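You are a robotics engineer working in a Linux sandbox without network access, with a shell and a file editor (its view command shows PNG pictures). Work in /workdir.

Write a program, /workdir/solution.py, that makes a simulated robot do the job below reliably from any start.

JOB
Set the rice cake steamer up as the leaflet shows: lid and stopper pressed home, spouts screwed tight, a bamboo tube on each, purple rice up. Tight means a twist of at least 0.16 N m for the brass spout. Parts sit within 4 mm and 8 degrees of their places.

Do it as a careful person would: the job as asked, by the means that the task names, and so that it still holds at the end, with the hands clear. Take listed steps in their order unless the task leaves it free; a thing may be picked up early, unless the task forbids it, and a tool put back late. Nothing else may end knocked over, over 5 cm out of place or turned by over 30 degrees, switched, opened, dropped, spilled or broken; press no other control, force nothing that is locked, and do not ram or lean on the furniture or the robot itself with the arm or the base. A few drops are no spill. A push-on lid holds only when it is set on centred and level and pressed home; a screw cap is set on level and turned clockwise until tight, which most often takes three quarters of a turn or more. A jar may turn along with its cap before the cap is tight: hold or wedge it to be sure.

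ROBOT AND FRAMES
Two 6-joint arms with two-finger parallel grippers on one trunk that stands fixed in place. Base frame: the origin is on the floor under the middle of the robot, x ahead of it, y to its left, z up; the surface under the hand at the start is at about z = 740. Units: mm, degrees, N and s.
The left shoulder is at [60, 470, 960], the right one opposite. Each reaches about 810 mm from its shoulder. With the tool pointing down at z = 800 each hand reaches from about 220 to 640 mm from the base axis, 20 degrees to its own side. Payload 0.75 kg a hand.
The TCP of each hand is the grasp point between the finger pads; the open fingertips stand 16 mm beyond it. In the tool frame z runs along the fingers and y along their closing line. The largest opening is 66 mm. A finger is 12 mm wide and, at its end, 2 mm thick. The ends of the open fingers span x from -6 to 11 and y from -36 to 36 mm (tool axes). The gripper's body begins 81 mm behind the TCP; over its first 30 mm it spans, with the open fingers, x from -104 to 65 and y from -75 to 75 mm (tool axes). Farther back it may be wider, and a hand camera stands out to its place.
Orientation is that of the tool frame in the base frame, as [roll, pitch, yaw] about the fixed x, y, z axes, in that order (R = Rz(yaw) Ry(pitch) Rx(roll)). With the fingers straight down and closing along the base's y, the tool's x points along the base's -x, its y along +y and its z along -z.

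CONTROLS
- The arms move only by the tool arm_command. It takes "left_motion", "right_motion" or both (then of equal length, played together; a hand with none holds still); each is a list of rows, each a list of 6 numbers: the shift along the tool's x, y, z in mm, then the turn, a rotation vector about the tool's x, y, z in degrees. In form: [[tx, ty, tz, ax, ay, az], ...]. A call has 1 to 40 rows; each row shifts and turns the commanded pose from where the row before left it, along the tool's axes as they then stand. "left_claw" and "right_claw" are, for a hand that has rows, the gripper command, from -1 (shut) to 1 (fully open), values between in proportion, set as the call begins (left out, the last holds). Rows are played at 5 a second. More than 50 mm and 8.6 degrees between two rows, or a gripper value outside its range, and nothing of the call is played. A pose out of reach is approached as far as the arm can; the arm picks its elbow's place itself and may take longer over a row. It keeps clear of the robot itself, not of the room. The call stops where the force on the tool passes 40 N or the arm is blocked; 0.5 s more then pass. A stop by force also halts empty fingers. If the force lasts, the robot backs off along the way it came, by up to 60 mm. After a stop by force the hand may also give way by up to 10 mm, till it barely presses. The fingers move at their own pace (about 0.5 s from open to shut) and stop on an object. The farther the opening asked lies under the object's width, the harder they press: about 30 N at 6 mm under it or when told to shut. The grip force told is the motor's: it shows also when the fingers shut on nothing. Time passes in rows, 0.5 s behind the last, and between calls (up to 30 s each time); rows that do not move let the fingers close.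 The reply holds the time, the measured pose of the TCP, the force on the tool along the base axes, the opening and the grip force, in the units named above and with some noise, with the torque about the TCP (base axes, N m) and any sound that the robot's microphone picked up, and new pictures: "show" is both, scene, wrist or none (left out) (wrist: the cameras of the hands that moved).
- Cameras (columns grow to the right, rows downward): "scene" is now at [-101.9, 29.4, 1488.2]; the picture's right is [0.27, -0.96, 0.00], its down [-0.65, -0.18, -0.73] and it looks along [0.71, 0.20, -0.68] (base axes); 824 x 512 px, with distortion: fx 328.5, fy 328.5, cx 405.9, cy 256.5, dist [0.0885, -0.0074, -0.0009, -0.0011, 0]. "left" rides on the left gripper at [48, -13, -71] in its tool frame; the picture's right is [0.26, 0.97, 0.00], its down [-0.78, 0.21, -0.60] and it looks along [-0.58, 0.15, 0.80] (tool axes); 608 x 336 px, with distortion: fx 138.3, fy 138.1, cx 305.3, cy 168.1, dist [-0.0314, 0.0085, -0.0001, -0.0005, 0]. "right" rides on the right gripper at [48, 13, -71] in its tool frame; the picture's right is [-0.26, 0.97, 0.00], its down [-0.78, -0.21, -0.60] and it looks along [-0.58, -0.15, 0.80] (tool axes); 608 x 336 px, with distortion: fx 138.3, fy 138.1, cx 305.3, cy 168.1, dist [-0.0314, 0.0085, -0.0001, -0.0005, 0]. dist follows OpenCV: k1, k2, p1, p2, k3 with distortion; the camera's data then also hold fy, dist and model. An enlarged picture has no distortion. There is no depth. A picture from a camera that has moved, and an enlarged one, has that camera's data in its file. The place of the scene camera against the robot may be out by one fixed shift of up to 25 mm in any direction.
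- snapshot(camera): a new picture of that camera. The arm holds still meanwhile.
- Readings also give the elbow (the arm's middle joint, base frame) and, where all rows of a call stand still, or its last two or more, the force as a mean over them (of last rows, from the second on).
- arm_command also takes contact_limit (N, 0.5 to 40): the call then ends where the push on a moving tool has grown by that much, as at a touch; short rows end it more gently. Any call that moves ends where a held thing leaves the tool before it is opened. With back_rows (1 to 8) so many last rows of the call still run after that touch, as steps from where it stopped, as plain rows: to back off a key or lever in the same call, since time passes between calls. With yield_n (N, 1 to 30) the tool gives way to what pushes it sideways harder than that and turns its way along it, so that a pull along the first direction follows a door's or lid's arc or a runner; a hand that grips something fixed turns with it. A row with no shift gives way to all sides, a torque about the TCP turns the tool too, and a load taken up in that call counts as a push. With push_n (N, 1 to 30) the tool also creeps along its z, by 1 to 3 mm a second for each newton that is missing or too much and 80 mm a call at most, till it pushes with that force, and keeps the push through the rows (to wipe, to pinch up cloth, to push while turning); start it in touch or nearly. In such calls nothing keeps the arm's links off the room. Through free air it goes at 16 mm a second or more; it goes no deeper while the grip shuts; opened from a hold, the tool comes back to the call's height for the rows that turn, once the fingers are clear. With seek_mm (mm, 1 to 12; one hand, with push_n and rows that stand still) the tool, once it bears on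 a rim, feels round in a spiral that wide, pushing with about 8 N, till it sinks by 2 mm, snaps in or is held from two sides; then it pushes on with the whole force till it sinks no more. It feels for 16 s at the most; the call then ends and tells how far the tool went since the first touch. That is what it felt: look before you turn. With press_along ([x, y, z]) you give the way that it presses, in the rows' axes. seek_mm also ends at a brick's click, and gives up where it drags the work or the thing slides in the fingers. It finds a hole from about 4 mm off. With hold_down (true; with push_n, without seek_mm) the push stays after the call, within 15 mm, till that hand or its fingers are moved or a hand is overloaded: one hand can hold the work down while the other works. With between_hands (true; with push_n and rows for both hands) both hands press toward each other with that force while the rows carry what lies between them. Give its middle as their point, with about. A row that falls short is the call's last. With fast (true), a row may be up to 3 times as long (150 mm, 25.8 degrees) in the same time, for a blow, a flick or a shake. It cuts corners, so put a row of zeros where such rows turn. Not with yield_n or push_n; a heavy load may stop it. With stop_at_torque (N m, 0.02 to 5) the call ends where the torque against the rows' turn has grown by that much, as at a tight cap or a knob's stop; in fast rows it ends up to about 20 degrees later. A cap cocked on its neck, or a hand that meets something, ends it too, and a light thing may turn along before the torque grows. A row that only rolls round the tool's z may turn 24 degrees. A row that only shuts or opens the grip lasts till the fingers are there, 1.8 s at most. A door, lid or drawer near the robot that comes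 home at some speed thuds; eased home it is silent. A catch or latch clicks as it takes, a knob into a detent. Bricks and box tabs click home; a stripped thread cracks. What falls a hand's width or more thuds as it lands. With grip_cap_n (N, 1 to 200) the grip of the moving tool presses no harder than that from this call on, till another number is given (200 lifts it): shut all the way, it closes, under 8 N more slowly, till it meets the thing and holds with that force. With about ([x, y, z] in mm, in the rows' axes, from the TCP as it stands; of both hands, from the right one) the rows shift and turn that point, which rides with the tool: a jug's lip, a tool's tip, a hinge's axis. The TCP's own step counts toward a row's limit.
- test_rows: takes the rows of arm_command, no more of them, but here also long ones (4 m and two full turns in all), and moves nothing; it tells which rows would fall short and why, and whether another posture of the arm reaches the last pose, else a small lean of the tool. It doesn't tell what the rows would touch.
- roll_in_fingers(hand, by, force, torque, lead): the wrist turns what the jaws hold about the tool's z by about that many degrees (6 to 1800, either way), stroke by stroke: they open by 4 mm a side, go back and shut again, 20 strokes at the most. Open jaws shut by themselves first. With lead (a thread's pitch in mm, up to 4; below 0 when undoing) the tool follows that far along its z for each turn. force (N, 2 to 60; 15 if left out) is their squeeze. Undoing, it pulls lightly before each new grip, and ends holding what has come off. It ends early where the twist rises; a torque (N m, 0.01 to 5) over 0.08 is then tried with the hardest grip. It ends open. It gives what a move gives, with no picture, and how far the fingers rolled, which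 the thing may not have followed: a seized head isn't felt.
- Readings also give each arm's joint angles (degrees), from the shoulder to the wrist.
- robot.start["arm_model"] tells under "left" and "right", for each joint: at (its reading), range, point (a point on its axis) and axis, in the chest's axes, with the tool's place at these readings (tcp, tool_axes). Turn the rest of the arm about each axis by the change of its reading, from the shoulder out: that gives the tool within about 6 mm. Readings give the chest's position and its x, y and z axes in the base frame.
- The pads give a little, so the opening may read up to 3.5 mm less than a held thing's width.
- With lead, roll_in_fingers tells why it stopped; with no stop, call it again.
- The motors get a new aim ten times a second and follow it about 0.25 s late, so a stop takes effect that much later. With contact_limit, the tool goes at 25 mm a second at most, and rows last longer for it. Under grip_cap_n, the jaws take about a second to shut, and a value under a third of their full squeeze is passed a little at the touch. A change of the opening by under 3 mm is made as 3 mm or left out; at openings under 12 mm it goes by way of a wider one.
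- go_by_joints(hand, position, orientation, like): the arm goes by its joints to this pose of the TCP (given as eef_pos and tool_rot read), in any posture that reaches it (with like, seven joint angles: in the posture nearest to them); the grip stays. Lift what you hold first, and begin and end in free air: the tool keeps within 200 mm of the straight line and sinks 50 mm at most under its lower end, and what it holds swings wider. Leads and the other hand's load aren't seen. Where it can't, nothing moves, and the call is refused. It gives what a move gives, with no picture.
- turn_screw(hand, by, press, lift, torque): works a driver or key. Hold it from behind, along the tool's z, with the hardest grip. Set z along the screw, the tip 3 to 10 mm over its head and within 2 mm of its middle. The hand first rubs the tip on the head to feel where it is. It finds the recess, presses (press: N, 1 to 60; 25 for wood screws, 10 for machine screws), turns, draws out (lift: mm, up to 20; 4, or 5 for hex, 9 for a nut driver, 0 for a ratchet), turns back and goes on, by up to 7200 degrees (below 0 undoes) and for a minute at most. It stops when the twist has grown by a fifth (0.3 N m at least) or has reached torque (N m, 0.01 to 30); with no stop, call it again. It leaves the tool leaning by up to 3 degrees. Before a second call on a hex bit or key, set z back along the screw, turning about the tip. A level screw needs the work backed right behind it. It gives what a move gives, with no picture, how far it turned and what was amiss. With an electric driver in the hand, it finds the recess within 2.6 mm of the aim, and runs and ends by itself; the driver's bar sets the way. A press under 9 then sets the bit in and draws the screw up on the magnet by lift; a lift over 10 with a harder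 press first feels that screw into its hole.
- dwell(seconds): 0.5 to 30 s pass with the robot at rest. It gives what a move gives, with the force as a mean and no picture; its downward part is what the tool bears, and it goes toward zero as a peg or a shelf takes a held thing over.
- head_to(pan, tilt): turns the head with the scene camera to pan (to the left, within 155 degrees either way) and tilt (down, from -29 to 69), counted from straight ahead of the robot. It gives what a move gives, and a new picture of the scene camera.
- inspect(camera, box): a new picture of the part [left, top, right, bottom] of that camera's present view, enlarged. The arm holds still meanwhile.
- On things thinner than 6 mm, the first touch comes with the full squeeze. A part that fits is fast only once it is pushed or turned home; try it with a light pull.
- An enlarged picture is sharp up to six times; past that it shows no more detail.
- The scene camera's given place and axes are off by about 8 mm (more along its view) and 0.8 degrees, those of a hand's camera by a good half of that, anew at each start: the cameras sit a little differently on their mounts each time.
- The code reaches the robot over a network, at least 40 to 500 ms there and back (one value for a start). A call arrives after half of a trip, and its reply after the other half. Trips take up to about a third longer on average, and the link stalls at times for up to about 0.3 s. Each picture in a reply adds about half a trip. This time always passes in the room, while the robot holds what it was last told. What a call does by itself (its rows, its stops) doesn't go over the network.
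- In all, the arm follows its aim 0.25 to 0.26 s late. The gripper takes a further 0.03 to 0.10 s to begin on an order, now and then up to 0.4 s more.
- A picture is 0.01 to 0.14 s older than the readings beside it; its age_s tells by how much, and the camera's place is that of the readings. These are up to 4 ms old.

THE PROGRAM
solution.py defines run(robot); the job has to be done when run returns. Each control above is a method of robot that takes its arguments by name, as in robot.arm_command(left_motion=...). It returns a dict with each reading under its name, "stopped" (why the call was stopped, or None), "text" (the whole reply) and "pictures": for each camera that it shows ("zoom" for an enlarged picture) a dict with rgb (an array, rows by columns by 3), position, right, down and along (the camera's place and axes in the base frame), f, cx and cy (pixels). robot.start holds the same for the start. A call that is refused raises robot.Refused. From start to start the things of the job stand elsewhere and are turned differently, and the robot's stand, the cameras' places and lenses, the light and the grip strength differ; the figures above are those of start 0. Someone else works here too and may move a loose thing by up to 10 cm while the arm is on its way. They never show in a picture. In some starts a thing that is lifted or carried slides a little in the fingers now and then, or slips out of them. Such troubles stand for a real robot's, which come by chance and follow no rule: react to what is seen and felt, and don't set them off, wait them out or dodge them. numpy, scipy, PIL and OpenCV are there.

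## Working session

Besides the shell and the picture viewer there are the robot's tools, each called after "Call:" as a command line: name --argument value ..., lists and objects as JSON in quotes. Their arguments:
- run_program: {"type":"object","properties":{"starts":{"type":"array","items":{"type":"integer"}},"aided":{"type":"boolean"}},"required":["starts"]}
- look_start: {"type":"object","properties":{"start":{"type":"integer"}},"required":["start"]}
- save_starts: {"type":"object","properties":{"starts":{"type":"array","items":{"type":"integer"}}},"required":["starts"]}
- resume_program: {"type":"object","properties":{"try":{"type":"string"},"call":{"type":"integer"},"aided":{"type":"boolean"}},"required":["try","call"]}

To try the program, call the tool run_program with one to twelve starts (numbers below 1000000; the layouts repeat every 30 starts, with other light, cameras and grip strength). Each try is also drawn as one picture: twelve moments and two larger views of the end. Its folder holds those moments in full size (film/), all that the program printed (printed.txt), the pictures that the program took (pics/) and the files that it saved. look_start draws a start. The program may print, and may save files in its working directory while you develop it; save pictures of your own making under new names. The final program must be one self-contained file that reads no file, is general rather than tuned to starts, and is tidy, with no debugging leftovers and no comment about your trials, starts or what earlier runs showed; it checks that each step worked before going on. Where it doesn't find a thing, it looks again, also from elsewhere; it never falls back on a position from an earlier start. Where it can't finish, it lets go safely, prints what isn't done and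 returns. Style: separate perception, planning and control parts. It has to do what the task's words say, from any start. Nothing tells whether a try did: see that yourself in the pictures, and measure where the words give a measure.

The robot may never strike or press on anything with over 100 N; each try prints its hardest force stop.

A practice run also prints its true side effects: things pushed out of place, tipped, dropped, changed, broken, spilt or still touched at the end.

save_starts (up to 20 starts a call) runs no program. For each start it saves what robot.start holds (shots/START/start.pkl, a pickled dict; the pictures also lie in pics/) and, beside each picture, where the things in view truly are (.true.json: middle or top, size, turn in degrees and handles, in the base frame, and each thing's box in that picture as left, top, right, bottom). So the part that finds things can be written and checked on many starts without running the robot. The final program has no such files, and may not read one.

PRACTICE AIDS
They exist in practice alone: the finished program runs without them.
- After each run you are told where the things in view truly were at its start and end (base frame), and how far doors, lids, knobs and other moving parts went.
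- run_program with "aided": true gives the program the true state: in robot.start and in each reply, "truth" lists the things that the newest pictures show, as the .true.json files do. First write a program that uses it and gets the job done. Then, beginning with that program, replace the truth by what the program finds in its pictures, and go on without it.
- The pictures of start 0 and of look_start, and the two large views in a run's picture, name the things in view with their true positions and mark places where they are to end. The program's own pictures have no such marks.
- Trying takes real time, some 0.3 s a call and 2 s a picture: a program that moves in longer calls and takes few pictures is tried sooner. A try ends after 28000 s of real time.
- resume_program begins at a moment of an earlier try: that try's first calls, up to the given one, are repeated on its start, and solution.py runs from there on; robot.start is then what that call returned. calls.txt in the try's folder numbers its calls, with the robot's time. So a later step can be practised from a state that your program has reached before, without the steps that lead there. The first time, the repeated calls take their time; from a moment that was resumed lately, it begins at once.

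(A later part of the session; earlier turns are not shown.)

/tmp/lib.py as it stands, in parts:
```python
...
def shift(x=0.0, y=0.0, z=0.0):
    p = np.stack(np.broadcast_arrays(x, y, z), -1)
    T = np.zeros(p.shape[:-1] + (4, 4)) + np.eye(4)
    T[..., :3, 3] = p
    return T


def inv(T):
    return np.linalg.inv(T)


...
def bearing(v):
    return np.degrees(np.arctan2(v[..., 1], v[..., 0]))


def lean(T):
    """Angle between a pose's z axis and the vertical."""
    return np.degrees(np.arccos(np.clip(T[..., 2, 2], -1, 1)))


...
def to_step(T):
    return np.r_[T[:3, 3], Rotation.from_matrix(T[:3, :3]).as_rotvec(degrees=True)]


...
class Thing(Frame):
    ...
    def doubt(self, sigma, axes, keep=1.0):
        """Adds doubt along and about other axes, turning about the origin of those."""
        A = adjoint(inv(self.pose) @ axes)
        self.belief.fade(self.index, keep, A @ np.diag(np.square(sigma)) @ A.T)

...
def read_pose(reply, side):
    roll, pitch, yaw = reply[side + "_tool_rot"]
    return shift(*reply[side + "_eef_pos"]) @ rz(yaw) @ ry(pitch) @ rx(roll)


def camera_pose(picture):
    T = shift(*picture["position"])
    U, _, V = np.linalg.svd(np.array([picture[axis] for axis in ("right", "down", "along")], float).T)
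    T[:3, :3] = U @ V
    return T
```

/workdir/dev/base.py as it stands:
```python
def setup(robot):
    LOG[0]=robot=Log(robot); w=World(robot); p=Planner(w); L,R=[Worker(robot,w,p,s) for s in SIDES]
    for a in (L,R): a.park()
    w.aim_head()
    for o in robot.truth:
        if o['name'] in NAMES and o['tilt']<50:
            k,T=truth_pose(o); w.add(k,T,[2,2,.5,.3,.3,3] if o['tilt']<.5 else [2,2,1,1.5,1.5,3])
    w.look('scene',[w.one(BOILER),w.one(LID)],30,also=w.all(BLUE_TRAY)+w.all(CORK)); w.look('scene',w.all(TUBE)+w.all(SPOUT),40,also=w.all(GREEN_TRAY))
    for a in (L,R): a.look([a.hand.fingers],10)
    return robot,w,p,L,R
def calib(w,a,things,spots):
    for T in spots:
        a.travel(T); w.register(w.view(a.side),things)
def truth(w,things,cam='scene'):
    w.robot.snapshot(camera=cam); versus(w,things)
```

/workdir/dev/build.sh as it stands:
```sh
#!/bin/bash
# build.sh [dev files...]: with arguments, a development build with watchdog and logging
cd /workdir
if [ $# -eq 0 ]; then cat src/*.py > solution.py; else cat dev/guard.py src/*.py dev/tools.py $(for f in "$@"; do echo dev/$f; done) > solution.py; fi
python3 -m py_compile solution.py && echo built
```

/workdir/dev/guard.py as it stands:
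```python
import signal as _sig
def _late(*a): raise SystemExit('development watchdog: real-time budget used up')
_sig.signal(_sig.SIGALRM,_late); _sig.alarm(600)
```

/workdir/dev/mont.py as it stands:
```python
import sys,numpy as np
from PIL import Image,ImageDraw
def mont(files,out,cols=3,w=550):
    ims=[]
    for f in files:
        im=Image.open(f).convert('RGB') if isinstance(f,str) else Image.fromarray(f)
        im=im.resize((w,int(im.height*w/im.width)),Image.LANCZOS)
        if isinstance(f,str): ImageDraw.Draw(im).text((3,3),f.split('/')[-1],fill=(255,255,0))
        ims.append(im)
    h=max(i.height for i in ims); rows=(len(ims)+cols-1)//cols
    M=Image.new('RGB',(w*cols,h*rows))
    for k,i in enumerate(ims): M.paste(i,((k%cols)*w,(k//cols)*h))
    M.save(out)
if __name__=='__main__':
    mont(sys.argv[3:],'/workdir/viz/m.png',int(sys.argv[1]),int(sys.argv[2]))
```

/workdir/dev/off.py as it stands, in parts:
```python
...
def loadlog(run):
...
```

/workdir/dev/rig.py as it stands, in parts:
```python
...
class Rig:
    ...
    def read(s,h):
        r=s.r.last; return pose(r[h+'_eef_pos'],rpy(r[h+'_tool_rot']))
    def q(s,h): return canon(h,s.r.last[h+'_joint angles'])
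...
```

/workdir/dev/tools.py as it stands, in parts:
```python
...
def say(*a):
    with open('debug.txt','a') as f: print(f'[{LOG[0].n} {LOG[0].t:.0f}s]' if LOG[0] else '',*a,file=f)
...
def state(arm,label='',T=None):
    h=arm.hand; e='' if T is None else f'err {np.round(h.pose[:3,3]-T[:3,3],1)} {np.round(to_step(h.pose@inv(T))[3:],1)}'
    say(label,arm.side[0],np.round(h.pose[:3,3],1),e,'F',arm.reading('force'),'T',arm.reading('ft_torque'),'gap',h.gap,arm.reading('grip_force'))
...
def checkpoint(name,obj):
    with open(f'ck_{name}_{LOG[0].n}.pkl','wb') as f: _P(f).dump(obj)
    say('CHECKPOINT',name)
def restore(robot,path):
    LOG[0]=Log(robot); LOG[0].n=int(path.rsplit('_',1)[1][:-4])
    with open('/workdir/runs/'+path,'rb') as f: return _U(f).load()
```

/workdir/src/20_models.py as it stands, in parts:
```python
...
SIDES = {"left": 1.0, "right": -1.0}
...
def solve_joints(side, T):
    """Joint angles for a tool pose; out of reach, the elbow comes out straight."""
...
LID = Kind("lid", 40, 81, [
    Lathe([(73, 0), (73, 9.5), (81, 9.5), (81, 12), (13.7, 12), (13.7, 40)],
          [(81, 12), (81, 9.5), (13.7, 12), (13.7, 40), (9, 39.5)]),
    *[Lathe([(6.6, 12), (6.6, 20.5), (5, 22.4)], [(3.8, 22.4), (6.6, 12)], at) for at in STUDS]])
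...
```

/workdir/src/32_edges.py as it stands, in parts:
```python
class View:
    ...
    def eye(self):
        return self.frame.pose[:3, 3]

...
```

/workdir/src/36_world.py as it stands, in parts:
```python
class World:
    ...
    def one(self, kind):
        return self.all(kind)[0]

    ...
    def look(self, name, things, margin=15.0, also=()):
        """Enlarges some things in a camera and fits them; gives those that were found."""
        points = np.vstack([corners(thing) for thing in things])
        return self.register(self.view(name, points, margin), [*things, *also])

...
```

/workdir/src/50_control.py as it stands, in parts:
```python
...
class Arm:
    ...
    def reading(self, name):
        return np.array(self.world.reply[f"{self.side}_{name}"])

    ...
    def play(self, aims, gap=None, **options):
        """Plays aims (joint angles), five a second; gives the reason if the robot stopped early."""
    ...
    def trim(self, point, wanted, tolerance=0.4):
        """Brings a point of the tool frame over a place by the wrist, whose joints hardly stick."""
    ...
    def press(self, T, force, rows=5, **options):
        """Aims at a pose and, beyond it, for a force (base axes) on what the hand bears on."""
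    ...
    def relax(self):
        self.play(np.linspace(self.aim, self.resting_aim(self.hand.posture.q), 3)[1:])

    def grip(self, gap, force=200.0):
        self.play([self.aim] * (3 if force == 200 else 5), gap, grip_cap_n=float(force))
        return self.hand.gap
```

Call:
resume_program --try "015_start9" --call 102 --aided true

```text
start 9: the program ran to its end; ended at 358 s after 125 calls; force stops 0; side effects: steamer spout0 is still touched; picture: runs/017_start9/film.png
truly, at the start (base frame, mm): steamer boiler middle [430.0, 60.0, 792.0], turned -24.0 degrees; bamboo tube middle [426.0, -217.0, 819.0], turned 87.0 degrees; bamboo tube middle [352.0, -347.0, 819.0], turned 163.0 degrees; bamboo tube middle [449.0, -325.0, 819.0], turned 8.0 degrees; steamer lid middle [404.0, 353.0, 764.0], turned 98.0 degrees; cork stopper middle [524.0, 373.0, 758.0], turned -93.0 degrees; brass spout middle [301.0, -210.0, 764.0], turned 87.0 degrees; brass spout middle [450.0, -267.0, 757.0], turned 111.0 degrees; brass spout middle [348.0, -261.0, 757.0], turned 79.0 degrees; green tray middle [362.0, -284.0, 751.0], turned -93.0 degrees; leaflet middle [682.0, -43.0, 873.0], turned -88.0 degrees; blue tray middle [415.0, 376.0, 747.0], turned -77.0 degrees
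truly, at the end (base frame, mm): steamer boiler middle [387.0, 100.0, 793.0], turned -28.0 degrees; bamboo tube middle [426.0, -217.0, 819.0], turned 87.0 degrees; bamboo tube middle [352.0, -347.0, 819.0], turned 163.0 degrees; bamboo tube middle [449.0, -325.0, 819.0], turned 8.0 degrees; steamer lid middle [387.0, 100.0, 857.0], turned 93.0 degrees; cork stopper middle [524.0, 373.0, 758.0], turned -93.0 degrees; brass spout middle [332.0, 97.0, 870.0], turned -84.0 degrees; brass spout middle [450.0, -267.0, 757.0], turned 113.0 degrees; brass spout middle [348.0, -261.0, 757.0], turned 82.0 degrees; blue tray middle [415.0, 376.0, 747.0], turned -77.0 degrees; green tray middle [362.0, -284.0, 751.0], turned -93.0 degrees; leaflet middle [682.0, -43.0, 873.0], turned -88.0 degrees
```

```bash
cd /workdir; cut -c1-220 runs/017_start9/debug.txt
```

```text
    reply: taken
[102 221s] flange [-0.15 -0.75 -0.09  0.2  -0.06 -0.01] [0.78 0.76 0.98 0.25 0.25 0.3 ] cam [ 0.94 -2.06 -2.16 -0.03 -0.17 -0.29]
[102 221s] flange [ 0.23  0.18  0.03 -0.15 -0.08  0.02] [0.82 0.82 0.95 0.26 0.26 0.3 ] cam [-2.09 -0.52  7.62 -0.12  0.05  0.2 ]
[106 226s]    match spout:0.77/76 d[ 0.7  0.1 -1.  -1.6  0.3 -0. ] lid:0.67/146 d[-0.7  0.3  0.4 -0.5 -0.3 -0. ]
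[107 226s]    match fingers:0.96/122 d[-0.1 -0.   0.4  0.2 -0.   0.4]
[107 226s] roll 80 l [341.3  92.8 883.2]  F [ 2.1 -2.4  0.3] T [ 0.08  0.03 -0.01] gap 32.6 0.0
[107 226s] flange [ 0.04 -1.17 -0.11  0.18 -0.11 -0.01] [0.53 0.52 0.98 0.24 0.24 0.3 ] spout in tool [ 0.1  -3.96 29.9 ] in lid [-0.46 55.55 17.3 ]
[108 226s]    vs spout true [337.0, 95.0, 874.0] y-178 t0 err [ 1.4  0.  -0.8] lean 0.9 | lid true [392.0, 100.0, 857.0] y96 t0 err [ 1.6  1.4 -1.3] lean 0.3
[110 231s]    match spout:0.82/106 d[ 0.8  0.3 -0.7  0.6  0.7  0.1] lid:0.72/156 d[-0.5  0.3  0.8 -0.6 -0.6  0.2]
[111 231s]    match fingers:0.94/121 d[-0.  -0.1 -0.1 -0.  -0.1  0.1]
[111 231s] roll 160 l [341.   93.1 883.4]  F [-1.1  0.3 -0.8] T [-0.07 -0.02  0.  ] gap 32.6 0.1
[111 231s] flange [ 0.01 -1.61 -0.11  0.06 -0.12 -0.01] [0.42 0.37 0.98 0.22 0.22 0.3 ] spout in tool [-3.59 -0.79 30.27] in lid [-0.26 55.44 17.17]
[112 231s]    vs spout true [337.0, 95.0, 874.0] y-178 t0 err [ 1.3  0.4 -0.9] lean 0.4 | lid true [392.0, 100.0, 857.0] y96 t0 err [ 1.5  1.4 -1.3] lean 0.2
[114 239s]    match spout:0.81/86 d[-0.6  0.2 -0.5 -0.1 -0.3  0.1] lid:0.74/132 d[ 0.  -0.7  0.3 -0.  -0.2  0.1]
[115 239s]    match fingers:0.95/122 d[-0.1  0.   0.2  0.  -0.   0.4]
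[115 239s] roll 0 l [339.6  93.5 884.3]  F [-0.3  0.8 -0.5] T [-0.07 -0.02 -0.06] gap 32.6 0.2
[115 239s] flange [ 0.04 -1.63 -0.11  0.07 -0.12 -0.01] [0.4  0.34 0.98 0.22 0.22 0.3 ] spout in tool [ 2.61  0.46 31.35] in lid [-0.24 55.53 17.02]
[116 239s]    vs spout true [337.0, 95.0, 874.0] y-178 t0 err [ 1.2  0.4 -1. ] lean 0.3 | lid true [392.0, 100.0, 857.0] y96 t0 err [ 1.5  1.4 -1.3] lean 0.2
[118 244s]    match spout:0.82/105 d[-0.5 -0.1 -0.2  0.1 -0.3  0. ] lid:0.75/161 d[ 0.3 -0.7  0.6 -0.1  0.1  0.1]
[119 244s]    match fingers:0.95/113 d[ 0.   0.   0.   0.1 -0.1  0.5]
[119 244s] roll -80 l [340.3  92.3 884.5]  F [-0.9 -0.2 -0.2] T [-0.01  0.   -0.06] gap 32.6 0.0
[119 244s] flange [ 0.14 -1.57 -0.12  0.06 -0.12 -0.01] [0.37 0.3  0.98 0.21 0.21 0.3 ] spout in tool [ 0.33  4.02 31.62] in lid [-0.32 55.62 16.83]
[120 244s]    vs spout true [337.0, 95.0, 874.0] y-178 t0 err [ 1.2  0.3 -1.2] lean 0.2 | lid true [392.0, 100.0, 857.0] y96 t0 err [ 1.5  1.4 -1.2] lean 0.2
[122 248s]    match spout:0.82/114 d[-0.2  0.3 -0.   0.6  0.3 -0.1] lid:0.72/159 d[-0.2  0.1 -0.2 -0.  -0.6 -0.1]
[123 248s]    match fingers:0.97/121 d[-0.  -0.1 -0.1 -0.  -0.   0.1]
[123 248s] roll -165 l [340.9  92.3 885.2]  F [ 0.5 -1.   0.3] T [0.09 0.05 0.02] gap 32.6 0.1
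[123 248s] flange [ 0.07 -1.6  -0.11  0.05 -0.08 -0.01] [0.34 0.27 0.98 0.2  0.2  0.3 ] spout in tool [-4.18  1.1  32.23] in lid [-0.32 55.52 16.92]
[124 248s]    vs spout true [337.0, 95.0, 874.0] y-178 t0 err [ 1.2  0.4 -1.1] lean 0.1 | lid true [392.0, 100.0, 857.0] y96 t0 err [ 1.5  1.3 -1.2] lean 0.2
[126 252s] back l [342.4  93.9 885. ]  F [ 0.  -1.4  0.4] T [ 0.07  0.08 -0.01] gap 28.6 0.1
[127 252s]    match spout:0.83/99 d[ 0.1 -0.1 -0.2  0.4 -0.  -0. ] lid:0.70/159 d[ 0.1  0.2 -0.1 -0.  -0.4 -0.1]
[132 257s] trimmed l [340.3  94.8 885.4]  F [ 0.7 -0.5 -0.5] T [-0.06 -0.08 -0.03] gap 28.6 0.1
[134 258s]    vs spout true [337.0, 95.0, 874.0] y-178 t0 err [ 1.2  0.4 -1. ] lean 0.2
[134 258s] CHECKPOINT stroke
[135 261s]  press [ 0  0 -3] l [340.5  95.  885.5] err [ 0.1  0.1 -0. ] [-0. -0.  0.] F [ 0.6 -1.1  3.7] T [-0.12 -0.09  0.  ] gap 19.8 33.0
[136 262s] turn q5 -135.3 lag 0.30 l [339.5  93.9 885.2]  F [-0.9 -0.7 10.2] T [-0.01  0.02  0.04] gap 19.8 33.1
[137 262s]    vs spout true [337.0, 95.0, 874.0] y152 t0 err [ 1.2  0.4 -1. ] lean 0.2 | lid true [392.0, 100.0, 857.0] y96 t0 err [ 1.5  1.3 -1.2] lean 0.2
[138 264s] turn q5 -105.6 lag 0.54 l [337.7  93.5 885.1]  F [-0.7  0.3  9.5] T [0.02 0.16 0.06] gap 19.8 32.9
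[139 264s]    vs spout true [337.0, 95.0, 874.0] y122 t0 err [ 1.2  0.4 -1. ] lean 0.2 | lid true [392.0, 100.0, 857.0] y96 t0 err [ 1.5  1.3 -1.2] lean 0.2
[140 266s] turn q5 -75.4 lag 0.40 l [336.4  94.  884.7]  F [-3.9  3.9 10.8] T [0.1  0.09 0.08] gap 19.8 32.3
[141 266s]    vs spout true [337.0, 95.0, 874.0] y92 t0 err [ 1.2  0.4 -1. ] lean 0.2 | lid true [392.0, 100.0, 857.0] y96 t0 err [ 1.5  1.3 -1.2] lean 0.2
[142 268s] turn q5 -45.7 lag 0.73 l [335.3  95.  884.6]  F [-2.7  2.2 12.1] T [0.12 0.03 0.07] gap 19.8 33.0
[143 268s]    vs spout true [337.0, 94.0, 873.0] y63 t0 err [ 1.2  1.4 -0. ] lean 0.2 | lid true [392.0, 100.0, 857.0] y96 t0 err [ 1.5  1.3 -1.2] lean 0.2
[144 269s] turn q5 -15.6 lag 0.54 l [335.3  96.2 884.5]  F [-2.3  3.6  7.7] T [0.16 0.1  0.08] gap 19.8 32.6
[145 269s]    vs spout true [337.0, 94.0, 873.0] y33 t0 err [ 1.2  1.4 -0. ] lean 0.2 | lid true [392.0, 100.0, 857.0] y96 t0 err [ 1.5  1.3 -1.2] lean 0.2
[146 271s] turn q5 14.6 lag 0.42 l [335.7  97.8 884.4]  F [-1.1  3.   5.7] T [ 0.26 -0.02  0.05] gap 19.8 33.3
[147 271s]    vs spout true [337.0, 94.0, 873.0] y3 t0 err [ 1.2  1.4 -0. ] lean 0.2 | lid true [392.0, 100.0, 857.0] y96 t0 err [ 1.5  1.3 -1.2] lean 0.2
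[148 272s] turn q5 44.5 lag 0.44 l [337.1  98.9 884.3]  F [0.5 3.  2.8] T [0.2  0.05 0.02] gap 19.8 33.4
[149 272s]    vs spout true [337.0, 94.0, 873.0] y-27 t0 err [ 1.2  1.4 -0. ] lean 0.2 | lid true [392.0, 100.0, 857.0] y96 t0 err [ 1.5  1.3 -1.2] lean 0.2
[150 274s] turn q5 74.4 lag 0.61 l [338.5  99.5 884.1]  F [2.7 0.  1.9] T [0.12 0.12 0.09] gap 19.7 33.3
[151 274s]    vs spout true [337.0, 94.0, 873.0] y-57 t0 err [ 1.2  1.4 -0. ] lean 0.2 | lid true [392.0, 100.0, 857.0] y96 t0 err [ 1.5  1.3 -1.2] lean 0.2
[152 276s] turn q5 104.6 lag 0.42 l [339.2  99.6 884. ]  F [ 3.3 -0.9  3.2] T [0.16 0.11 0.05] gap 19.7 33.4
[153 276s]    vs spout true [336.0, 95.0, 873.0] y-87 t0 err [ 2.2  0.4 -0. ] lean 0.2 | lid true [391.0, 100.0, 857.0] y96 t0 err [ 2.5  1.3 -1.2] lean 0.2
[154 278s] turn q5 134.5 lag 0.52 l [339.6  98.6 883.5]  F [ 2. -1.  3.] T [0.21 0.02 0.07] gap 19.7 33.1
[155 278s]    vs spout true [336.0, 95.0, 873.0] y-117 t0 err [ 2.2  0.4 -0. ] lean 0.2 | lid true [391.0, 100.0, 857.0] y95 t0 err [ 2.5  1.3 -1.2] lean 0.2
[156 279s] turn q5 164.6 lag 0.42 l [339.5  97.4 883.5]  F [ 2.  -1.6  7.5] T [ 0.19 -0.04  0.07] gap 19.7 32.9
[157 279s]    vs spout true [335.0, 95.0, 873.0] y-147 t0 err [ 3.2  0.4 -0. ] lean 0.2 | lid true [390.0, 100.0, 857.0] y95 t0 err [ 3.5  1.3 -1.2] lean 0.2
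[161 292s] back l [339.7  96.3 884.2]  F [ 0.5 -1.   0.1] T [ 0.02 -0.01  0.  ] gap 28.6 0.1
[162 292s]    match spout:0.79/95 d[ 2.1 -1.  -1.4  0.1 -0.1 -0.1] lid:0.69/157 d[ 0.1  2.  -0.4  0.  -0.3 -0.6]
[166 296s] trimmed l [341.1  96.3 884.6]  F [ 0.4 -0.5 -0.5] T [-0.06 -0.04 -0.02] gap 28.6 0.1
[168 297s]    vs spout true [336.0, 95.0, 873.0] y-146 t0 err [ 2.3  0.5 -0.1] lean 0.3
[168 297s] CHECKPOINT stroke
[169 299s]  press [ 0  0 -3] l [340.6  96.1 884.6] err [0. 0. 0.] [0. 0. 0.] F [ 0.6 -1.7  4.3] T [-0.06 -0.09  0.  ] gap 19.7 33.0
[170 301s] turn q5 -135.6 lag 0.72 l [338.9  94.9 884.1]  F [-0.7 -1.6 10.9] T [ 0.06 -0.06  0.04] gap 19.7 32.9
[171 301s]    vs spout true [336.0, 95.0, 872.0] y-176 t0 err [2.3 0.5 0.9] lean 0.3 | lid true [391.0, 100.0, 857.0] y95 t0 err [ 2.5  1.3 -1.2] lean 0.2
[172 303s] turn q5 -105.5 lag 0.60 l [337.1  94.7 884.1]  F [-1.2 -1.9  5.7] T [-0.05 -0.14  0.02] gap 19.7 33.0
[173 303s]    vs spout true [336.0, 95.0, 872.0] y154 t0 err [2.3 0.5 0.9] lean 0.3 | lid true [391.0, 100.0, 857.0] y95 t0 err [ 2.5  1.3 -1.2] lean 0.2
[174 304s] turn q5 -75.4 lag 0.45 l [335.8  94.7 883.9]  F [-0.7  1.6 10.1] T [0.12 0.1  0.09] gap 19.7 33.6
[175 304s]    vs spout true [336.0, 95.0, 872.0] y124 t0 err [2.3 0.5 0.9] lean 0.3 | lid true [391.0, 100.0, 857.0] y95 t0 err [ 2.5  1.3 -1.2] lean 0.2
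[176 306s] turn q5 -45.4 lag 0.53 l [334.6  95.8 883.7]  F [-3.5  4.   9.5] T [0.09 0.07 0.07] gap 19.7 33.4
[177 306s]    vs spout true [336.0, 95.0, 872.0] y94 t0 err [2.3 0.5 0.9] lean 0.3 | lid true [391.0, 100.0, 857.0] y95 t0 err [ 2.5  1.3 -1.2] lean 0.2
[178 308s] turn q5 -15.5 lag 0.56 l [334.1  97.  883.6]  F [-3.6  3.4  7.2] T [0.14 0.11 0.08] gap 19.7 33.3
[179 308s]    vs spout true [336.0, 95.0, 872.0] y64 t0 err [2.3 0.5 0.9] lean 0.3 | lid true [391.0, 100.0, 857.0] y95 t0 err [ 2.5  1.3 -1.2] lean 0.2
[180 309s] turn q5 14.7 lag 0.43 l [334.4  98.8 883.4]  F [-1.9  2.4 10.1] T [0.26 0.08 0.07] gap 19.7 33.3
[181 309s]    vs spout true [336.0, 95.0, 872.0] y34 t0 err [2.3 0.5 0.9] lean 0.3 | lid true [391.0, 100.0, 857.0] y95 t0 err [ 2.5  1.3 -1.2] lean 0.2
[182 311s] turn q5 44.8 lag 0.26 l [335.6  99.7 883.4]  F [ 0.9  2.  10.6] T [0.22 0.02 0.03] gap 19.7 32.9
[183 311s]    vs spout true [336.0, 95.0, 872.0] y4 t0 err [2.3 0.5 0.9] lean 0.3 | lid true [391.0, 100.0, 857.0] y95 t0 err [ 2.5  1.3 -1.2] lean 0.2
[184 313s] turn q5 74.7 lag 0.42 l [336.7 100.3 883.2]  F [ 2.6 -0.8  3. ] T [0.16 0.11 0.08] gap 19.7 32.7
[185 313s]    vs spout true [336.0, 95.0, 872.0] y-26 t0 err [2.3 0.5 0.9] lean 0.3 | lid true [391.0, 100.0, 857.0] y95 t0 err [ 2.5  1.3 -1.2] lean 0.2
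[186 314s] turn q5 104.4 lag 0.66 l [337.8 100.5 883. ]  F [ 3.1 -1.9 10. ] T [0.17 0.12 0.08] gap 19.7 33.4
[187 314s]    vs spout true [335.0, 95.0, 871.0] y-55 t0 err [3.3 0.5 1.9] lean 0.3 | lid true [390.0, 100.0, 857.0] y95 t0 err [ 3.5  1.3 -1.2] lean 0.2
[188 316s] turn q5 134.7 lag 0.35 l [338.3 100.2 882.4]  F [ 2.3 -1.8  5.3] T [0.27 0.06 0.04] gap 19.7 32.5
[189 316s]    vs spout true [335.0, 96.0, 871.0] y-86 t0 err [ 3.3 -0.5  1.9] lean 0.3 | lid true [389.0, 101.0, 857.0] y95 t0 err [ 4.5  0.3 -1.2] lean 0.2
[190 318s] turn q5 164.6 lag 0.51 l [338.3  98.9 882.6]  F [ 2.7 -3.7  6.3] T [0.23 0.02 0.04] gap 19.7 33.0
[191 318s]    vs spout true [334.0, 97.0, 871.0] y-116 t0 err [ 4.3 -1.5  1.9] lean 0.3 | lid true [389.0, 101.0, 857.0] y94 t0 err [ 4.5  0.3 -1.2] lean 0.2
[195 330s] back l [338.2  98.2 883.1]  F [-0.3 -0.3 -0.8] T [-0.04  0.   -0.03] gap 28.6 0.0
[196 330s]    match spout:0.75/74 d[ 2.1 -1.6 -2.  -0.1 -0.4 -0.1] lid:0.69/143 d[ 0.3  1.8 -0.4  0.  -0.3 -0.9]
[201 335s] trimmed l [341.3  95.9 884. ]  F [-0.9  1.6 -1.1] T [-0.01 -0.07 -0.04] gap 28.6 0.2
[203 336s]    vs spout true [335.0, 97.0, 871.0] y-115 t0 err [ 3.4 -1.5  1.8] lean 0.3
[203 336s] CHECKPOINT stroke
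[204 338s]  press [ 0  0 -3] l [340.6  95.4 884.2] err [-0.   0.1 -0. ] [-0. -0.  0.] F [ 1.8 -3.2  7.7] T [ 0.01 -0.06  0.02] gap 19.4 33.0
[205 340s] turn q5 -135.6 lag 0.50 l [337.9  94.  883.8]  F [-1.4  0.6  9. ] T [0.   0.04 0.09] gap 19.4 32.7
[206 340s]    vs spout true [335.0, 97.0, 871.0] y-145 t0 err [ 3.4 -1.5  1.8] lean 0.3 | lid true [389.0, 101.0, 857.0] y94 t0 err [ 4.6  0.3 -1.3] lean 0.2
[207 342s] turn q5 -105.6 lag 0.48 l [335.2  94.2 883.7]  F [-3.9  3.   5.3] T [-0.16 -0.07  0.07] gap 19.4 33.2
[208 342s]    vs spout true [335.0, 97.0, 871.0] y-175 t0 err [ 3.4 -1.5  1.8] lean 0.3 | lid true [389.0, 101.0, 857.0] y94 t0 err [ 4.6  0.3 -1.3] lean 0.2
[209 343s] turn q5 -75.8 lag 0.66 l [333.3  94.4 883.3]  F [-3.3  2.1 10.1] T [0.07 0.1  0.07] gap 19.2 33.0
[210 343s]    vs spout true [335.0, 96.0, 871.0] y156 t0 err [ 3.4 -0.5  1.8] lean 0.3 | lid true [390.0, 100.0, 857.0] y95 t0 err [ 3.6  1.3 -1.3] lean 0.2
[211 345s] turn q5 -45.5 lag 0.40 l [332.3  95.2 883.3]  F [-4.6  4.   7.1] T [0.13 0.04 0.05] gap 19.2 32.7
[212 345s]    vs spout true [336.0, 95.0, 871.0] y125 t0 err [2.4 0.5 1.8] lean 0.3 | lid true [390.0, 100.0, 857.0] y95 t0 err [ 3.6  1.3 -1.3] lean 0.2
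[213 347s] turn q5 -15.8 lag 0.67 l [332.5  96.7 883. ]  F [-2.5  3.7  8.5] T [ 0.29 -0.02  0.07] gap 19.2 33.0
[214 347s]    vs spout true [336.0, 94.0, 871.0] y96 t0 err [2.4 1.5 1.8] lean 0.3 | lid true [391.0, 99.0, 857.0] y96 t0 err [ 2.6  2.3 -1.3] lean 0.2
[215 348s] turn q5 14.5 lag 0.39 l [333.7  98.6 882.9]  F [-1.3  4.   8.8] T [0.21 0.11 0.07] gap 19.2 32.5
[216 348s]    vs spout true [336.0, 93.0, 870.0] y65 t0 err [2.4 2.5 2.8] lean 0.3 | lid true [391.0, 99.0, 857.0] y96 t0 err [ 2.6  2.3 -1.3] lean 0.2
[217 350s] turn q5 44.5 lag 0.42 l [335.9 100.2 882.7]  F [0.7 0.2 4. ] T [0.18 0.02 0.05] gap 19.2 33.0
[218 350s]    vs spout true [336.0, 93.0, 870.0] y36 t0 err [2.4 2.5 2.8] lean 0.3 | lid true [391.0, 99.0, 857.0] y96 t0 err [ 2.6  2.3 -1.3] lean 0.2
[219 352s] turn q5 74.3 lag 0.56 l [338.  100.4 882.5]  F [ 4.5 -0.8  6.4] T [0.11 0.09 0.09] gap 19.2 32.5
[220 352s]    vs spout true [336.0, 93.0, 870.0] y6 t0 err [2.4 2.5 2.8] lean 0.3 | lid true [391.0, 99.0, 857.0] y96 t0 err [ 2.6  2.3 -1.3] lean 0.2
[221 354s] turn q5 104.5 lag 0.36 l [338.5 100.5 882.3]  F [2.1 0.2 2.7] T [-0.01 -0.02  0.05] gap 19.2 32.6
[222 354s]    vs spout true [334.0, 95.0, 870.0] y-24 t0 err [4.4 0.5 2.8] lean 0.3 | lid true [389.0, 99.0, 857.0] y95 t0 err [ 4.6  2.3 -1.3] lean 0.2
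[223 355s] turn q5 134.3 lag 0.63 l [338.8 100.  882.2]  F [ 2.1 -1.3  5. ] T [0.21 0.09 0.08] gap 19.2 33.2
[224 355s]    vs spout true [333.0, 96.0, 870.0] y-53 t0 err [ 5.4 -0.5  2.8] lean 0.3 | lid true [388.0, 100.0, 857.0] y94 t0 err [ 5.6  1.3 -1.3] lean 0.2
[225 357s] turn q5 164.6 lag 0.30 l [338.3  98.2 881.8]  F [ 2.3 -3.3  3.2] T [ 0.2  -0.02  0.07] gap 19.2 33.0
[226 357s]    vs spout true [332.0, 97.0, 870.0] y-84 t0 err [ 6.4 -1.5  2.8] lean 0.3 | lid true [387.0, 100.0, 857.0] y93 t0 err [ 6.6  1.3 -1.3] lean 0.2
```

```bash
cd /workdir; python3 -c "
exec(open('dev/off.py').read())
L=loadlog('017_start9')
for i,(n,kw,d) in enumerate(L[:58]): 
    if n=='arm_command': print(i+102,len(kw['left_motion']),d['left_eef_pos'],d['left_tool_rot'],d['left_joint angles'],solve_joints('left',read_pose(d,'left')))
"; python3 dev/mont.py 3 520 runs/017_start9/m0{106,107,110,114,118,122}.png
```

```text
103 2 [341.9, 93.9, 882.2] [178.0, -0.5, 121.5] [54.0, 28.1, 0.0, 84.4, -2.2, 67.9, -3.7] [-54.01  28.03  84.45   2.19  67.87   3.66]
104 3 [341.9, 93.8, 882.3] [178.0, -0.4, 121.5] [54.0, 28.1, 0.0, 84.4, -2.2, 67.9, -3.7] [-54.02  27.98  84.52   2.19  67.76   3.66]
105 11 [342.2, 93.7, 882.0] [179.8, -2.1, 45.3] [54.0, 28.1, 0.0, 84.5, -2.3, 67.6, -79.8] [-54.03  27.99  84.58   2.28  67.6   79.81]
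109 12 [341.8, 94.0, 882.2] [-178.0, -0.5, -34.7] [54.1, 28.0, 0.0, 84.6, -2.3, 67.6, -159.8] [-54.02  27.91  84.65   2.22  67.64 159.82]
113 22 [341.0, 94.0, 882.9] [178.1, -0.4, 125.0] [54.0, 28.0, 0.0, 84.5, -2.1, 68.0, -0.2] [-54.04  27.89  84.55   2.06  67.94   0.19]
117 12 [341.7, 93.5, 883.3] [179.5, 2.0, -155.2] [54.0, 28.0, 0.0, 84.4, -2.1, 67.8, 79.7] [-54.07  27.84  84.55   2.22  67.73 -79.72]
121 12 [341.7, 93.4, 883.7] [-178.1, 0.7, -70.1] [54.1, 27.9, 0.0, 84.3, -2.1, 67.8, 164.7] [ -54.06   27.85   84.45    2.18   67.86 -164.77]
125 3 [342.4, 92.4, 883.6] [-178.1, 0.4, -70.1] [54.0, 27.9, 0.0, 84.4, -2.1, 67.5, 164.7] [ -54.03   27.9    84.39    2.09   67.58 -164.72]
126 2 [342.3, 92.5, 883.5] [-178.1, 0.4, -70.1] [54.0, 27.9, 0.0, 84.4, -2.1, 67.5, 164.7] [ -54.03   27.88   84.44    2.1    67.55 -164.72]
128 1 [340.5, 96.6, 883.7] [-178.1, 1.6, -70.2] [54.0, 27.9, 0.0, 84.4, -2.4, 68.6, 164.7] [ -54.06   27.8    84.55    2.44   68.68 -164.74]
129 1 [340.0, 96.2, 883.8] [-178.4, 1.5, -70.0] [54.0, 27.9, 0.0, 84.4, -2.1, 68.7, 164.7] [ -54.     27.79   84.53    2.09   68.69 -164.76]
130 1 [340.1, 95.8, 883.9] [-178.4, 1.4, -69.7] [54.0, 27.9, 0.0, 84.4, -2.1, 68.6, 165.0] [ -54.     27.8    84.5     2.06   68.63 -165.05]
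131 1 [340.5, 93.4, 883.9] [-178.4, 0.8, -69.6] [54.0, 27.9, 0.0, 84.4, -1.9, 68.0, 165.1] [ -54.07   27.83   84.44    1.89   68.08 -165.17]
132 1 [340.2, 93.5, 883.8] [-178.5, 0.8, -69.6] [54.0, 27.9, 0.0, 84.4, -1.8, 68.0, 165.1] [ -54.05   27.81   84.5     1.79   68.07 -165.11]
133 3 [340.3, 93.6, 883.9] [-178.5, 0.8, -69.6] [54.0, 27.9, 0.0, 84.4, -1.8, 68.1, 165.1] [ -54.03   27.79   84.5     1.79   68.09 -165.09]
135 8 [340.4, 93.7, 883.9] [-178.5, 0.8, -69.6] [54.0, 27.9, 0.0, 84.4, -1.8, 68.0, 165.1] [ -54.01   27.79   84.5     1.79   68.08 -165.08]
136 5 [339.3, 93.5, 883.7] [-179.3, 1.5, -99.4] [54.1, 27.9, 0.0, 84.5, -1.6, 68.1, 135.2] [ -54.09   27.84   84.47    1.68   68.26 -135.31]
138 5 [337.8, 93.9, 883.6] [179.6, 1.6, -129.2] [54.1, 27.9, 0.0, 84.5, -1.5, 68.4, 105.5] [ -54.17   27.78   84.59    1.55   68.44 -105.55]
140 5 [337.2, 95.0, 883.2] [178.6, 1.2, -159.4] [54.2, 27.8, 0.0, 84.7, -1.6, 68.6, 75.3] [-54.18  27.73  84.75   1.64  68.56 -75.41]
142 5 [336.9, 96.1, 883.1] [178.1, 0.4, 170.9] [54.2, 27.7, 0.0, 84.8, -1.7, 68.6, 45.7] [-54.18  27.57  85.06   1.75  68.45 -45.74]
144 5 [337.7, 97.0, 883.0] [178.0, -0.8, 140.8] [54.1, 27.7, 0.0, 84.9, -1.9, 68.7, 15.5] [-54.07  27.67  84.9    1.85  68.72 -15.55]
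146 5 [338.6, 97.9, 882.9] [178.5, -1.7, 110.7] [54.0, 27.7, 0.0, 84.9, -2.0, 68.7, -14.6] [-53.99  27.62  85.02   2.04  68.62  14.57]
148 5 [340.1, 98.1, 882.8] [179.4, -2.2, 80.8] [53.9, 27.8, 0.0, 84.8, -2.2, 68.6, -44.6] [-53.87  27.68  84.93   2.13  68.52  44.54]
150 5 [341.2, 97.9, 882.7] [-179.7, -2.3, 50.9] [53.8, 27.8, 0.0, 84.8, -2.3, 68.3, -74.4] [-53.84  27.68  84.95   2.31  68.26  74.38]
152 5 [341.2, 97.4, 882.6] [-178.7, -1.7, 20.8] [53.8, 27.9, 0.0, 84.8, -2.2, 68.2, -104.5] [-53.81  27.72  84.91   2.14  68.19 104.57]
154 5 [340.8, 96.3, 882.1] [-178.2, -0.8, -9.1] [53.9, 27.9, 0.0, 84.8, -2.0, 68.0, -134.5] [-53.87  27.8   84.86   1.99  68.05 134.47]
156 5 [339.9, 95.4, 882.1] [-178.0, 0.1, -39.4] [54.0, 27.9, 0.0, 84.8, -2.0, 67.9, -164.7] [-54.05  27.77  84.91   2.06  67.93 164.57]
158 2 [339.8, 95.3, 882.1] [-178.0, 0.1, -39.5] [54.1, 27.9, 0.0, 84.8, -2.1, 67.9, -164.6] [-54.07  27.78  84.91   2.06  67.93 164.65]
159 3 [339.7, 95.4, 882.0] [-178.0, 0.1, -39.5] [54.1, 27.9, 0.0, 84.8, -2.1, 67.9, -164.6] [-54.07  27.76  84.96   2.06  67.9  164.65]
```

View /workdir/viz/m.png

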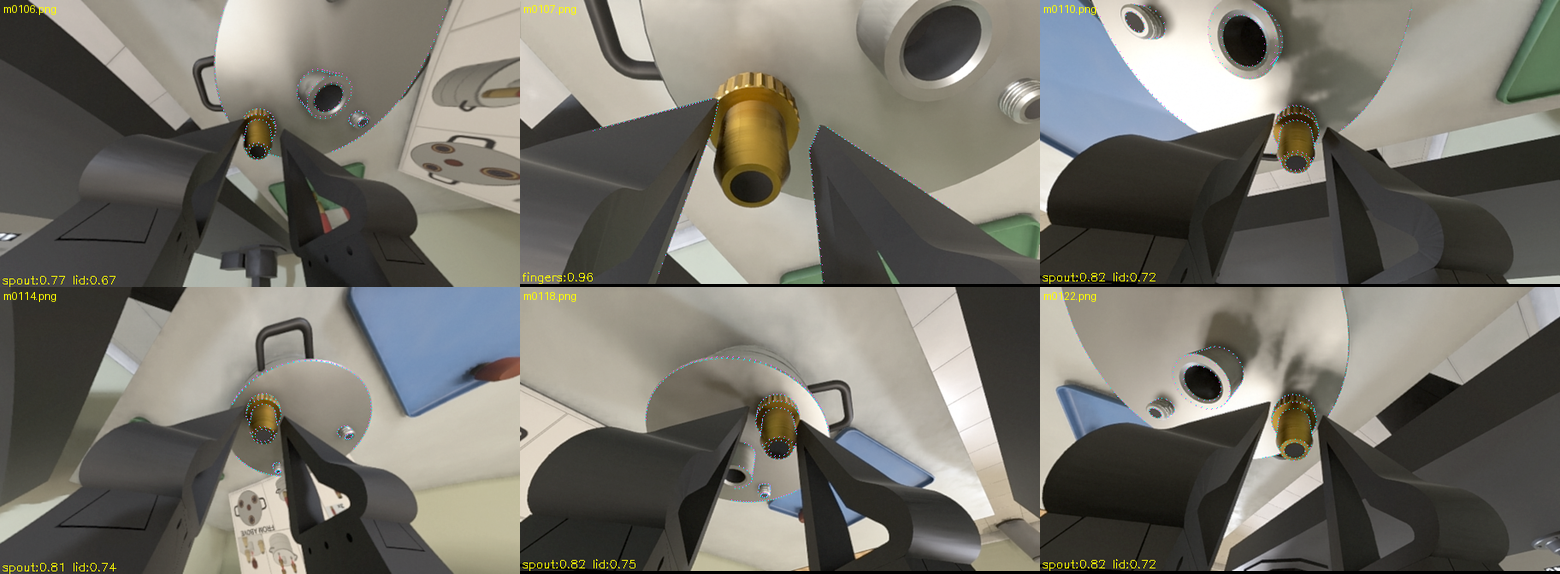

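```bash
cd /workdir; cat > dev/a9.py <<'EOF'
exec(open('/workdir/dev/off.py').read())
for run in sys.argv[1:]:
    L=loadlog(run)
    for i,(n,kw,d) in enumerate(L):
        for nm,p in d['pictures'].items():
            side=nm if nm in SIDES else kw.get('camera')
            if side in SIDES and d['state']:
                print(run,i,n,side,to_step(inv(read_pose(d['state'],side))@camera_pose(p)),d['state'][side+'_finger_gap'])
EOF
python3 dev/a9.py 015_start9 017_start9 | cut -c1-150
```

```text
015_start9 0 start right [ 47.94  14.47 -70.58 -25.7  -33.37 100.79] 65.9
015_start9 0 start left [ 47.79 -14.34 -70.45 -31.15 -23.99  72.47] 65.9
015_start9 8 inspect left [ 47.58 -13.82 -70.46 -31.15 -23.98  72.43] 65.9
015_start9 9 inspect right [ 48.42  13.95 -70.57 -25.77 -33.45 100.86] 65.9
015_start9 11 snapshot left [ 46.34 -12.53 -70.46 -31.13 -23.98  72.47] 65.9
015_start9 13 snapshot left [ 46.99 -13.73 -70.52 -31.18 -24.04  72.45] 65.9
015_start9 16 inspect left [ 47.12 -13.99 -70.13 -31.24 -24.02  72.5 ] 41.0
015_start9 18 snapshot left [ 47.08 -14.03 -70.34 -31.18 -23.99  72.38] 41.0
015_start9 22 snapshot left [ 46.92 -14.06 -70.46 -31.19 -24.03  72.45] 27.5
015_start9 24 snapshot left [ 47.16 -13.96 -70.25 -31.23 -23.99  72.41] 27.5
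015_start9 25 snapshot left [ 47.11 -14.04 -70.45 -31.23 -24.02  72.4 ] 27.5
015_start9 28 snapshot left [ 47.16 -13.78 -70.13 -31.15 -23.99  72.5 ] 27.5
015_start9 39 inspect left [ 47.23 -13.91 -70.53 -31.24 -24.01  72.4 ] 41.4
015_start9 44 snapshot right [ 46.92  13.87 -71.01 -25.72 -33.35 100.79] 65.9
015_start9 46 snapshot right [ 46.36  13.31 -70.32 -25.7  -33.38 100.8 ] 65.9
015_start9 48 inspect right [ 48.83  14.26 -71.64 -25.69 -33.33 100.83] 35.0
015_start9 50 inspect right [ 48.91  13.97 -71.04 -25.68 -33.39 100.86] 35.0
015_start9 54 inspect right [ 48.75  14.63 -71.4  -25.7  -33.33 100.82] 19.7
015_start9 56 inspect right [ 46.65  13.53 -70.3  -25.68 -33.43 100.75] 19.7
015_start9 57 inspect right [ 46.97  13.54 -70.09 -25.65 -33.39 100.76] 19.7
015_start9 60 inspect right [ 46.57  13.26 -70.49 -25.75 -33.47 100.76] 19.7
015_start9 70 inspect right [ 46.48  13.57 -70.35 -25.65 -33.44 100.83] 34.7
015_start9 75 inspect left [ 46.44 -13.34 -70.33 -31.17 -23.98  72.41] 35.5
015_start9 77 inspect left [ 46.83 -13.49 -70.44 -31.18 -23.98  72.46] 35.5
015_start9 81 inspect left [ 46.58 -13.14 -70.66 -31.24 -23.99  72.43] 19.7
015_start9 83 inspect left [ 46.82 -13.37 -70.15 -31.22 -24.01  72.43] 19.7
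015_start9 84 inspect left [ 47.01 -13.49 -70.06 -31.2  -24.    72.44] 19.7
015_start9 87 inspect left [ 46.89 -13.22 -70.58 -31.18 -23.99  72.48] 19.7
017_start9 4 snapshot left [ 47.08 -11.54 -70.36 -31.14 -24.    72.46] 32.6
017_start9 5 inspect left [ 47.   -11.76 -70.17 -31.13 -24.01  72.47] 32.6
017_start9 8 inspect left [ 49.03 -11.41 -70.12 -31.1  -24.03  72.44] 32.6
017_start9 9 inspect left [ 49.17 -11.39 -70.42 -31.09 -24.    72.45] 32.6
017_start9 12 snapshot left [ 46.87 -13.17 -70.45 -31.18 -23.97  72.43] 32.6
017_start9 13 inspect left [ 46.79 -13.23 -70.55 -31.19 -23.98  72.43] 32.6
017_start9 16 inspect left [ 48.12 -14.37 -70.45 -31.15 -23.95  72.41] 32.6
017_start9 17 inspect left [ 48.12 -14.37 -70.55 -31.14 -23.96  72.4 ] 32.6
017_start9 20 inspect left [ 49.89 -12.69 -70.53 -31.14 -23.95  72.44] 32.6
017_start9 21 inspect left [ 49.79 -12.72 -70.53 -31.14 -23.95  72.43] 32.6
017_start9 25 inspect left [ 49.43 -12.45 -70.37 -31.11 -24.04  72.41] 28.6
017_start9 60 inspect left [ 49.32 -12.39 -70.24 -31.09 -24.    72.43] 28.6
017_start9 94 snapshot left [ 49.69 -12.42 -70.52 -31.07 -24.    72.48] 28.6
```

```bash
cd /workdir; cat > dev/a9.py <<'EOF'
exec(open('/workdir/dev/off.py').read())
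for runs in sys.argv[1:]:
  L=sum([loadlog(r) for r in runs.split('+')],[])
  for S in SIDES:
    rows=[]
    for i,(n,kw,d) in enumerate(L):
        for nm,p in d['pictures'].items():
            side=nm if nm in SIDES else kw.get('camera')
            if side==S and d['state']:
                rows.append((read_pose(d['state'],side),camera_pose(p),n))
    if len(rows)<6: continue
    A=np.vstack([np.c_[T[:3,:3],np.eye(3)] for T,C,n in rows]); b=np.concatenate([C[:3,3]-T[:3,3] for T,C,n in rows])
    x=np.linalg.solve(A.T@A+np.diag([0,0,0,.02,.02,.02]),A.T@b); r=(b-A@x).reshape(-1,3)
    print(runs,S,len(rows),'m',x[:3],'c',x[3:],'rms',r.std(0))
    if len(sys.argv)==2:
        for (T,C,n),e in zip(rows,r): print(n,T[:3,3],round(lean(T)),round(bearing(T[:3,0])),e+x[3:])
EOF
python3 dev/a9.py 015_start9+017_start9 | cut -c1-150; ls runs/00*/log.pkl runs/01[01]*/log.pkl;  python3 dev/a9.py 004_start0 005_start0 006_start2 006_start3 006_start6 006_start9 007_start2 007_start9 008_start1 009_start1 014_start7 2>&1 | cut -c1-150
```

```text
015_start9+017_start9 left 30 m [ 48.06 -12.74 -70.98] c [ 0.29 -1.47 -0.63] rms [0.19 0.16 0.16]
start [ 343.2   89.5 1039.9] 179 180 [ 0.26 -1.59 -0.55]
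inspect [ 290.2  449.2 1060.8] 180 -180 [ 0.48 -1.08 -0.52]
snapshot [405.1 333.8 953.4] 180 100 [ 0.5  -1.66 -0.53]
snapshot [362.9 153.2 978. ] 178 132 [-0.01 -1.44 -0.51]
inspect [407.2 353.8 822.8] 178 154 [ 0.3 -1.5 -0.9]
snapshot [406.2 353.  797. ] 178 154 [ 0.3  -1.57 -0.69]
snapshot [403.8 355.  810.2] 178 154 [ 0.44 -1.67 -0.59]
snapshot [431.4  62.  900.9] 177 153 [ 0.26 -1.46 -0.8 ]
snapshot [431.4  62.  900.9] 177 153 [ 0.26 -1.56 -0.6 ]
snapshot [432.1  60.8 878. ] 177 153 [ 0.34 -1.29 -0.9 ]
inspect [392.7 102.9 912.4] 177 153 [ 0.22 -1.4  -0.5 ]
inspect [374.8  55.5 929.2] 178 123 [ 0.39 -1.67 -0.68]
inspect [375.6  55.4 900.8] 177 123 [ 0.04 -1.41 -0.59]
inspect [374.2  56.6 897. ] 177 123 [ 0.47 -1.44 -0.39]
inspect [341.6  95.9 911.7] 178 123 [ 0.16 -1.35 -0.86]
inspect [341.6  95.9 911.7] 178 123 [-0.04 -1.25 -0.96]
inspect [341.9  95.  890.2] 178 122 [ 0.22 -1.23 -0.44]
snapshot [342.2  93.7 882. ] 178 45 [ 0.18 -1.53 -0.65]
inspect [342.2  93.7 882. ] 178 45 [-0.02 -1.43 -0.85]
inspect [341.8  94.  882.2] 178 -35 [ 0.06 -1.63 -0.9 ]
inspect [341.8  94.  882.2] 178 -35 [ 0.16 -1.73 -0.6 ]
snapshot [341.   94.  882.9] 178 125 [ 0.34 -1.21 -0.55]
inspect [341.   94.  882.9] 178 125 [ 0.34 -1.31 -0.45]
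inspect [341.7  93.5 883.3] 178 -155 [ 0.64 -1.49 -0.55]
inspect [341.7  93.5 883.3] 178 -155 [ 0.64 -1.49 -0.45]
inspect [341.7  93.4 883.7] 178 -70 [ 0.58 -1.73 -0.47]
inspect [341.7  93.4 883.7] 178 -70 [ 0.58 -1.63 -0.47]
inspect [342.3  92.5 883.5] 178 -70 [ 0.21 -1.38 -0.63]
inspect [339.6  95.  882.8] 178 -70 [ 0.12 -1.29 -0.77]
snapshot [337.6  97.  881.7] 178 -70 [ 0.26 -1.63 -0.51]
015_start9+017_start9 right 11 m [ 48.17  12.72 -70.52] c [0.08 1.7  0.31] rms [0.17 0.22 0.25]
start [ 313.4 -166.3 1056.1] 179 -180 [0.22 1.75 0.04]
inspect [ 291.  -449.1 1060.8] 180 -180 [-0.26  1.23  0.05]
snapshot [ 328.5 -260.5 1008.2] 180 -140 [0.21 1.68 0.49]
snapshot [343.5 -94.  995.7] 160 -113 [0.17 1.87 0.35]
inspect [ 291.3 -190.8  818.2] 158 145 [0.05 1.86 0.78]
inspect [ 295.8 -194.5  797.9] 158 145 [-0.02  1.54  0.2 ]
inspect [ 303.6 -198.6  815.8] 157 145 [0.37 2.06 0.6 ]
inspect [370.4  57.6 919.1] 160 -118 [0.02 1.71 0.22]
inspect [370.4  57.6 919.1] 160 -118 [-0.08  1.51 -0.08]
inspect [367.9  58.9 883.5] 159 -117 [0.22 1.61 0.47]
inspect [359.9  42.6 924.9] 160 -117 [0.03 1.87 0.33]
runs/003_start0/log.pkl
runs/004_start0/log.pkl
runs/005_start0/log.pkl
runs/006_start2/log.pkl
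runs/006_start3/log.pkl
runs/006_start6/log.pkl
runs/006_start9/log.pkl
runs/007_start2/log.pkl
runs/007_start9/log.pkl
runs/008_start1/log.pkl
runs/009_start1/log.pkl
runs/010_start6/log.pkl
runs/011_start3/log.pkl
runs/011_start6/log.pkl
005_start0 left 14 m [ 48.45 -13.02 -71.12] c [-0.75 -1.43 -0.6 ] rms [0.07 0.12 0.16]
005_start0 right 25 m [ 48.67  13.41 -69.91] c [2.22 0.51 0.87] rms [0.1  0.19 0.39]
006_start2 left 23 m [ 48.06 -12.77 -70.92] c [-1.58  0.99 -0.74] rms [0.13 0.28 0.23]
006_start2 right 10 m [ 48.01  12.71 -70.8 ] c [ 1.32 -1.64  0.14] rms [0.11 0.2  0.17]
006_start3 left 23 m [ 47.96 -12.7  -70.88] c [-0.5   1.24 -0.47] rms [0.19 0.18 0.21]
006_start3 right 19 m [ 47.98  12.74 -70.75] c [ 0.03 -1.46  0.18] rms [0.12 0.12 0.08]
006_start6 left 23 m [ 47.97 -12.67 -70.73] c [-0.68  1.66 -0.51] rms [0.29 0.4  0.21]
006_start6 right 23 m [ 48.07  12.68 -70.7 ] c [ 0.17 -2.19  0.29] rms [0.23 0.29 0.25]
006_start9 left 22 m [ 48.05 -12.64 -70.96] c [ 0.37 -1.51 -0.58] rms [0.15 0.2  0.15]
007_start2 left 23 m [ 48.08 -12.73 -70.98] c [-1.6   0.99 -0.82] rms [0.13 0.26 0.17]
007_start2 right 10 m [ 48.08  12.6  -71.23] c [ 1.3  -1.59 -0.32] rms [0.11 0.13 0.05]
007_start9 left 22 m [ 48.02 -12.68 -71.11] c [ 0.35 -1.51 -0.68] rms [0.2  0.19 0.13]
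014_start7 left 10 m [ 48.05 -12.62 -70.66] c [-1.12 -1.05 -0.25] rms [0.11 0.23 0.11]
```

```bash
cd /workdir; head -3 runs/017_start9/calls.txt; tail -2 runs/017_start9/calls.txt; ls runs/017_start9/*.pkl; cat > dev/t7.py <<'EOF'
def run(robot):
    w,p,L,R,sp=restore(robot,'017_start9/ck_stroke_203.pkl'); lid=w.one(LID); a=L.arm; h=L.hand
    for stroke in range(2):
        if stroke:
            a.grip(29); a.play([np.r_[a.aim[:5],-165]]*2); state(a,'back'); sp.doubt([2,2,1,0,0,0],shift(*sp.middle)); lid.doubt([2,2,0,0,0,1],shift(*lid.middle)); w.look('left',[sp],45,also=[lid]); a.trim(np.array([0,0,7]),sp.middle); state(a,'trimmed'); a.grip(0); truth(w,[sp])
            checkpoint('stroke',(w,p,L,R,sp))
        a.press(h.pose,[0,0,-3])
        if not stroke: a.play([a.aim+[0,0,0,0,0,330]]); a.relax(); continue
        for k in range(33):
            s=a.play([a.aim+[0,0,0,0,0,d] for d in (2.5,5,7.5,10,10,10)]); state(a,f'turn q5 {h.posture.q[5]:.1f} lag {a.aim[5]-h.posture.q[5]:.2f}'); truth(w,[sp,lid])
            if s or abs(a.reading('ft_torque')[2])>0.45: say('stopped',s); a.grip(29); truth(w,[sp,lid]); return
        a.relax()
EOF
dev/build.sh base.py t7.py
```

```text
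1 0.9 s go_by_joints
2 5.4 s arm_command
3 6.3 s go_by_joints
226 357.0 s snapshot
227 358.0 s arm_command
runs/017_start9/ck_stroke_134.pkl
runs/017_start9/ck_stroke_168.pkl
runs/017_start9/ck_stroke_203.pkl
runs/017_start9/log.pkl
built
```

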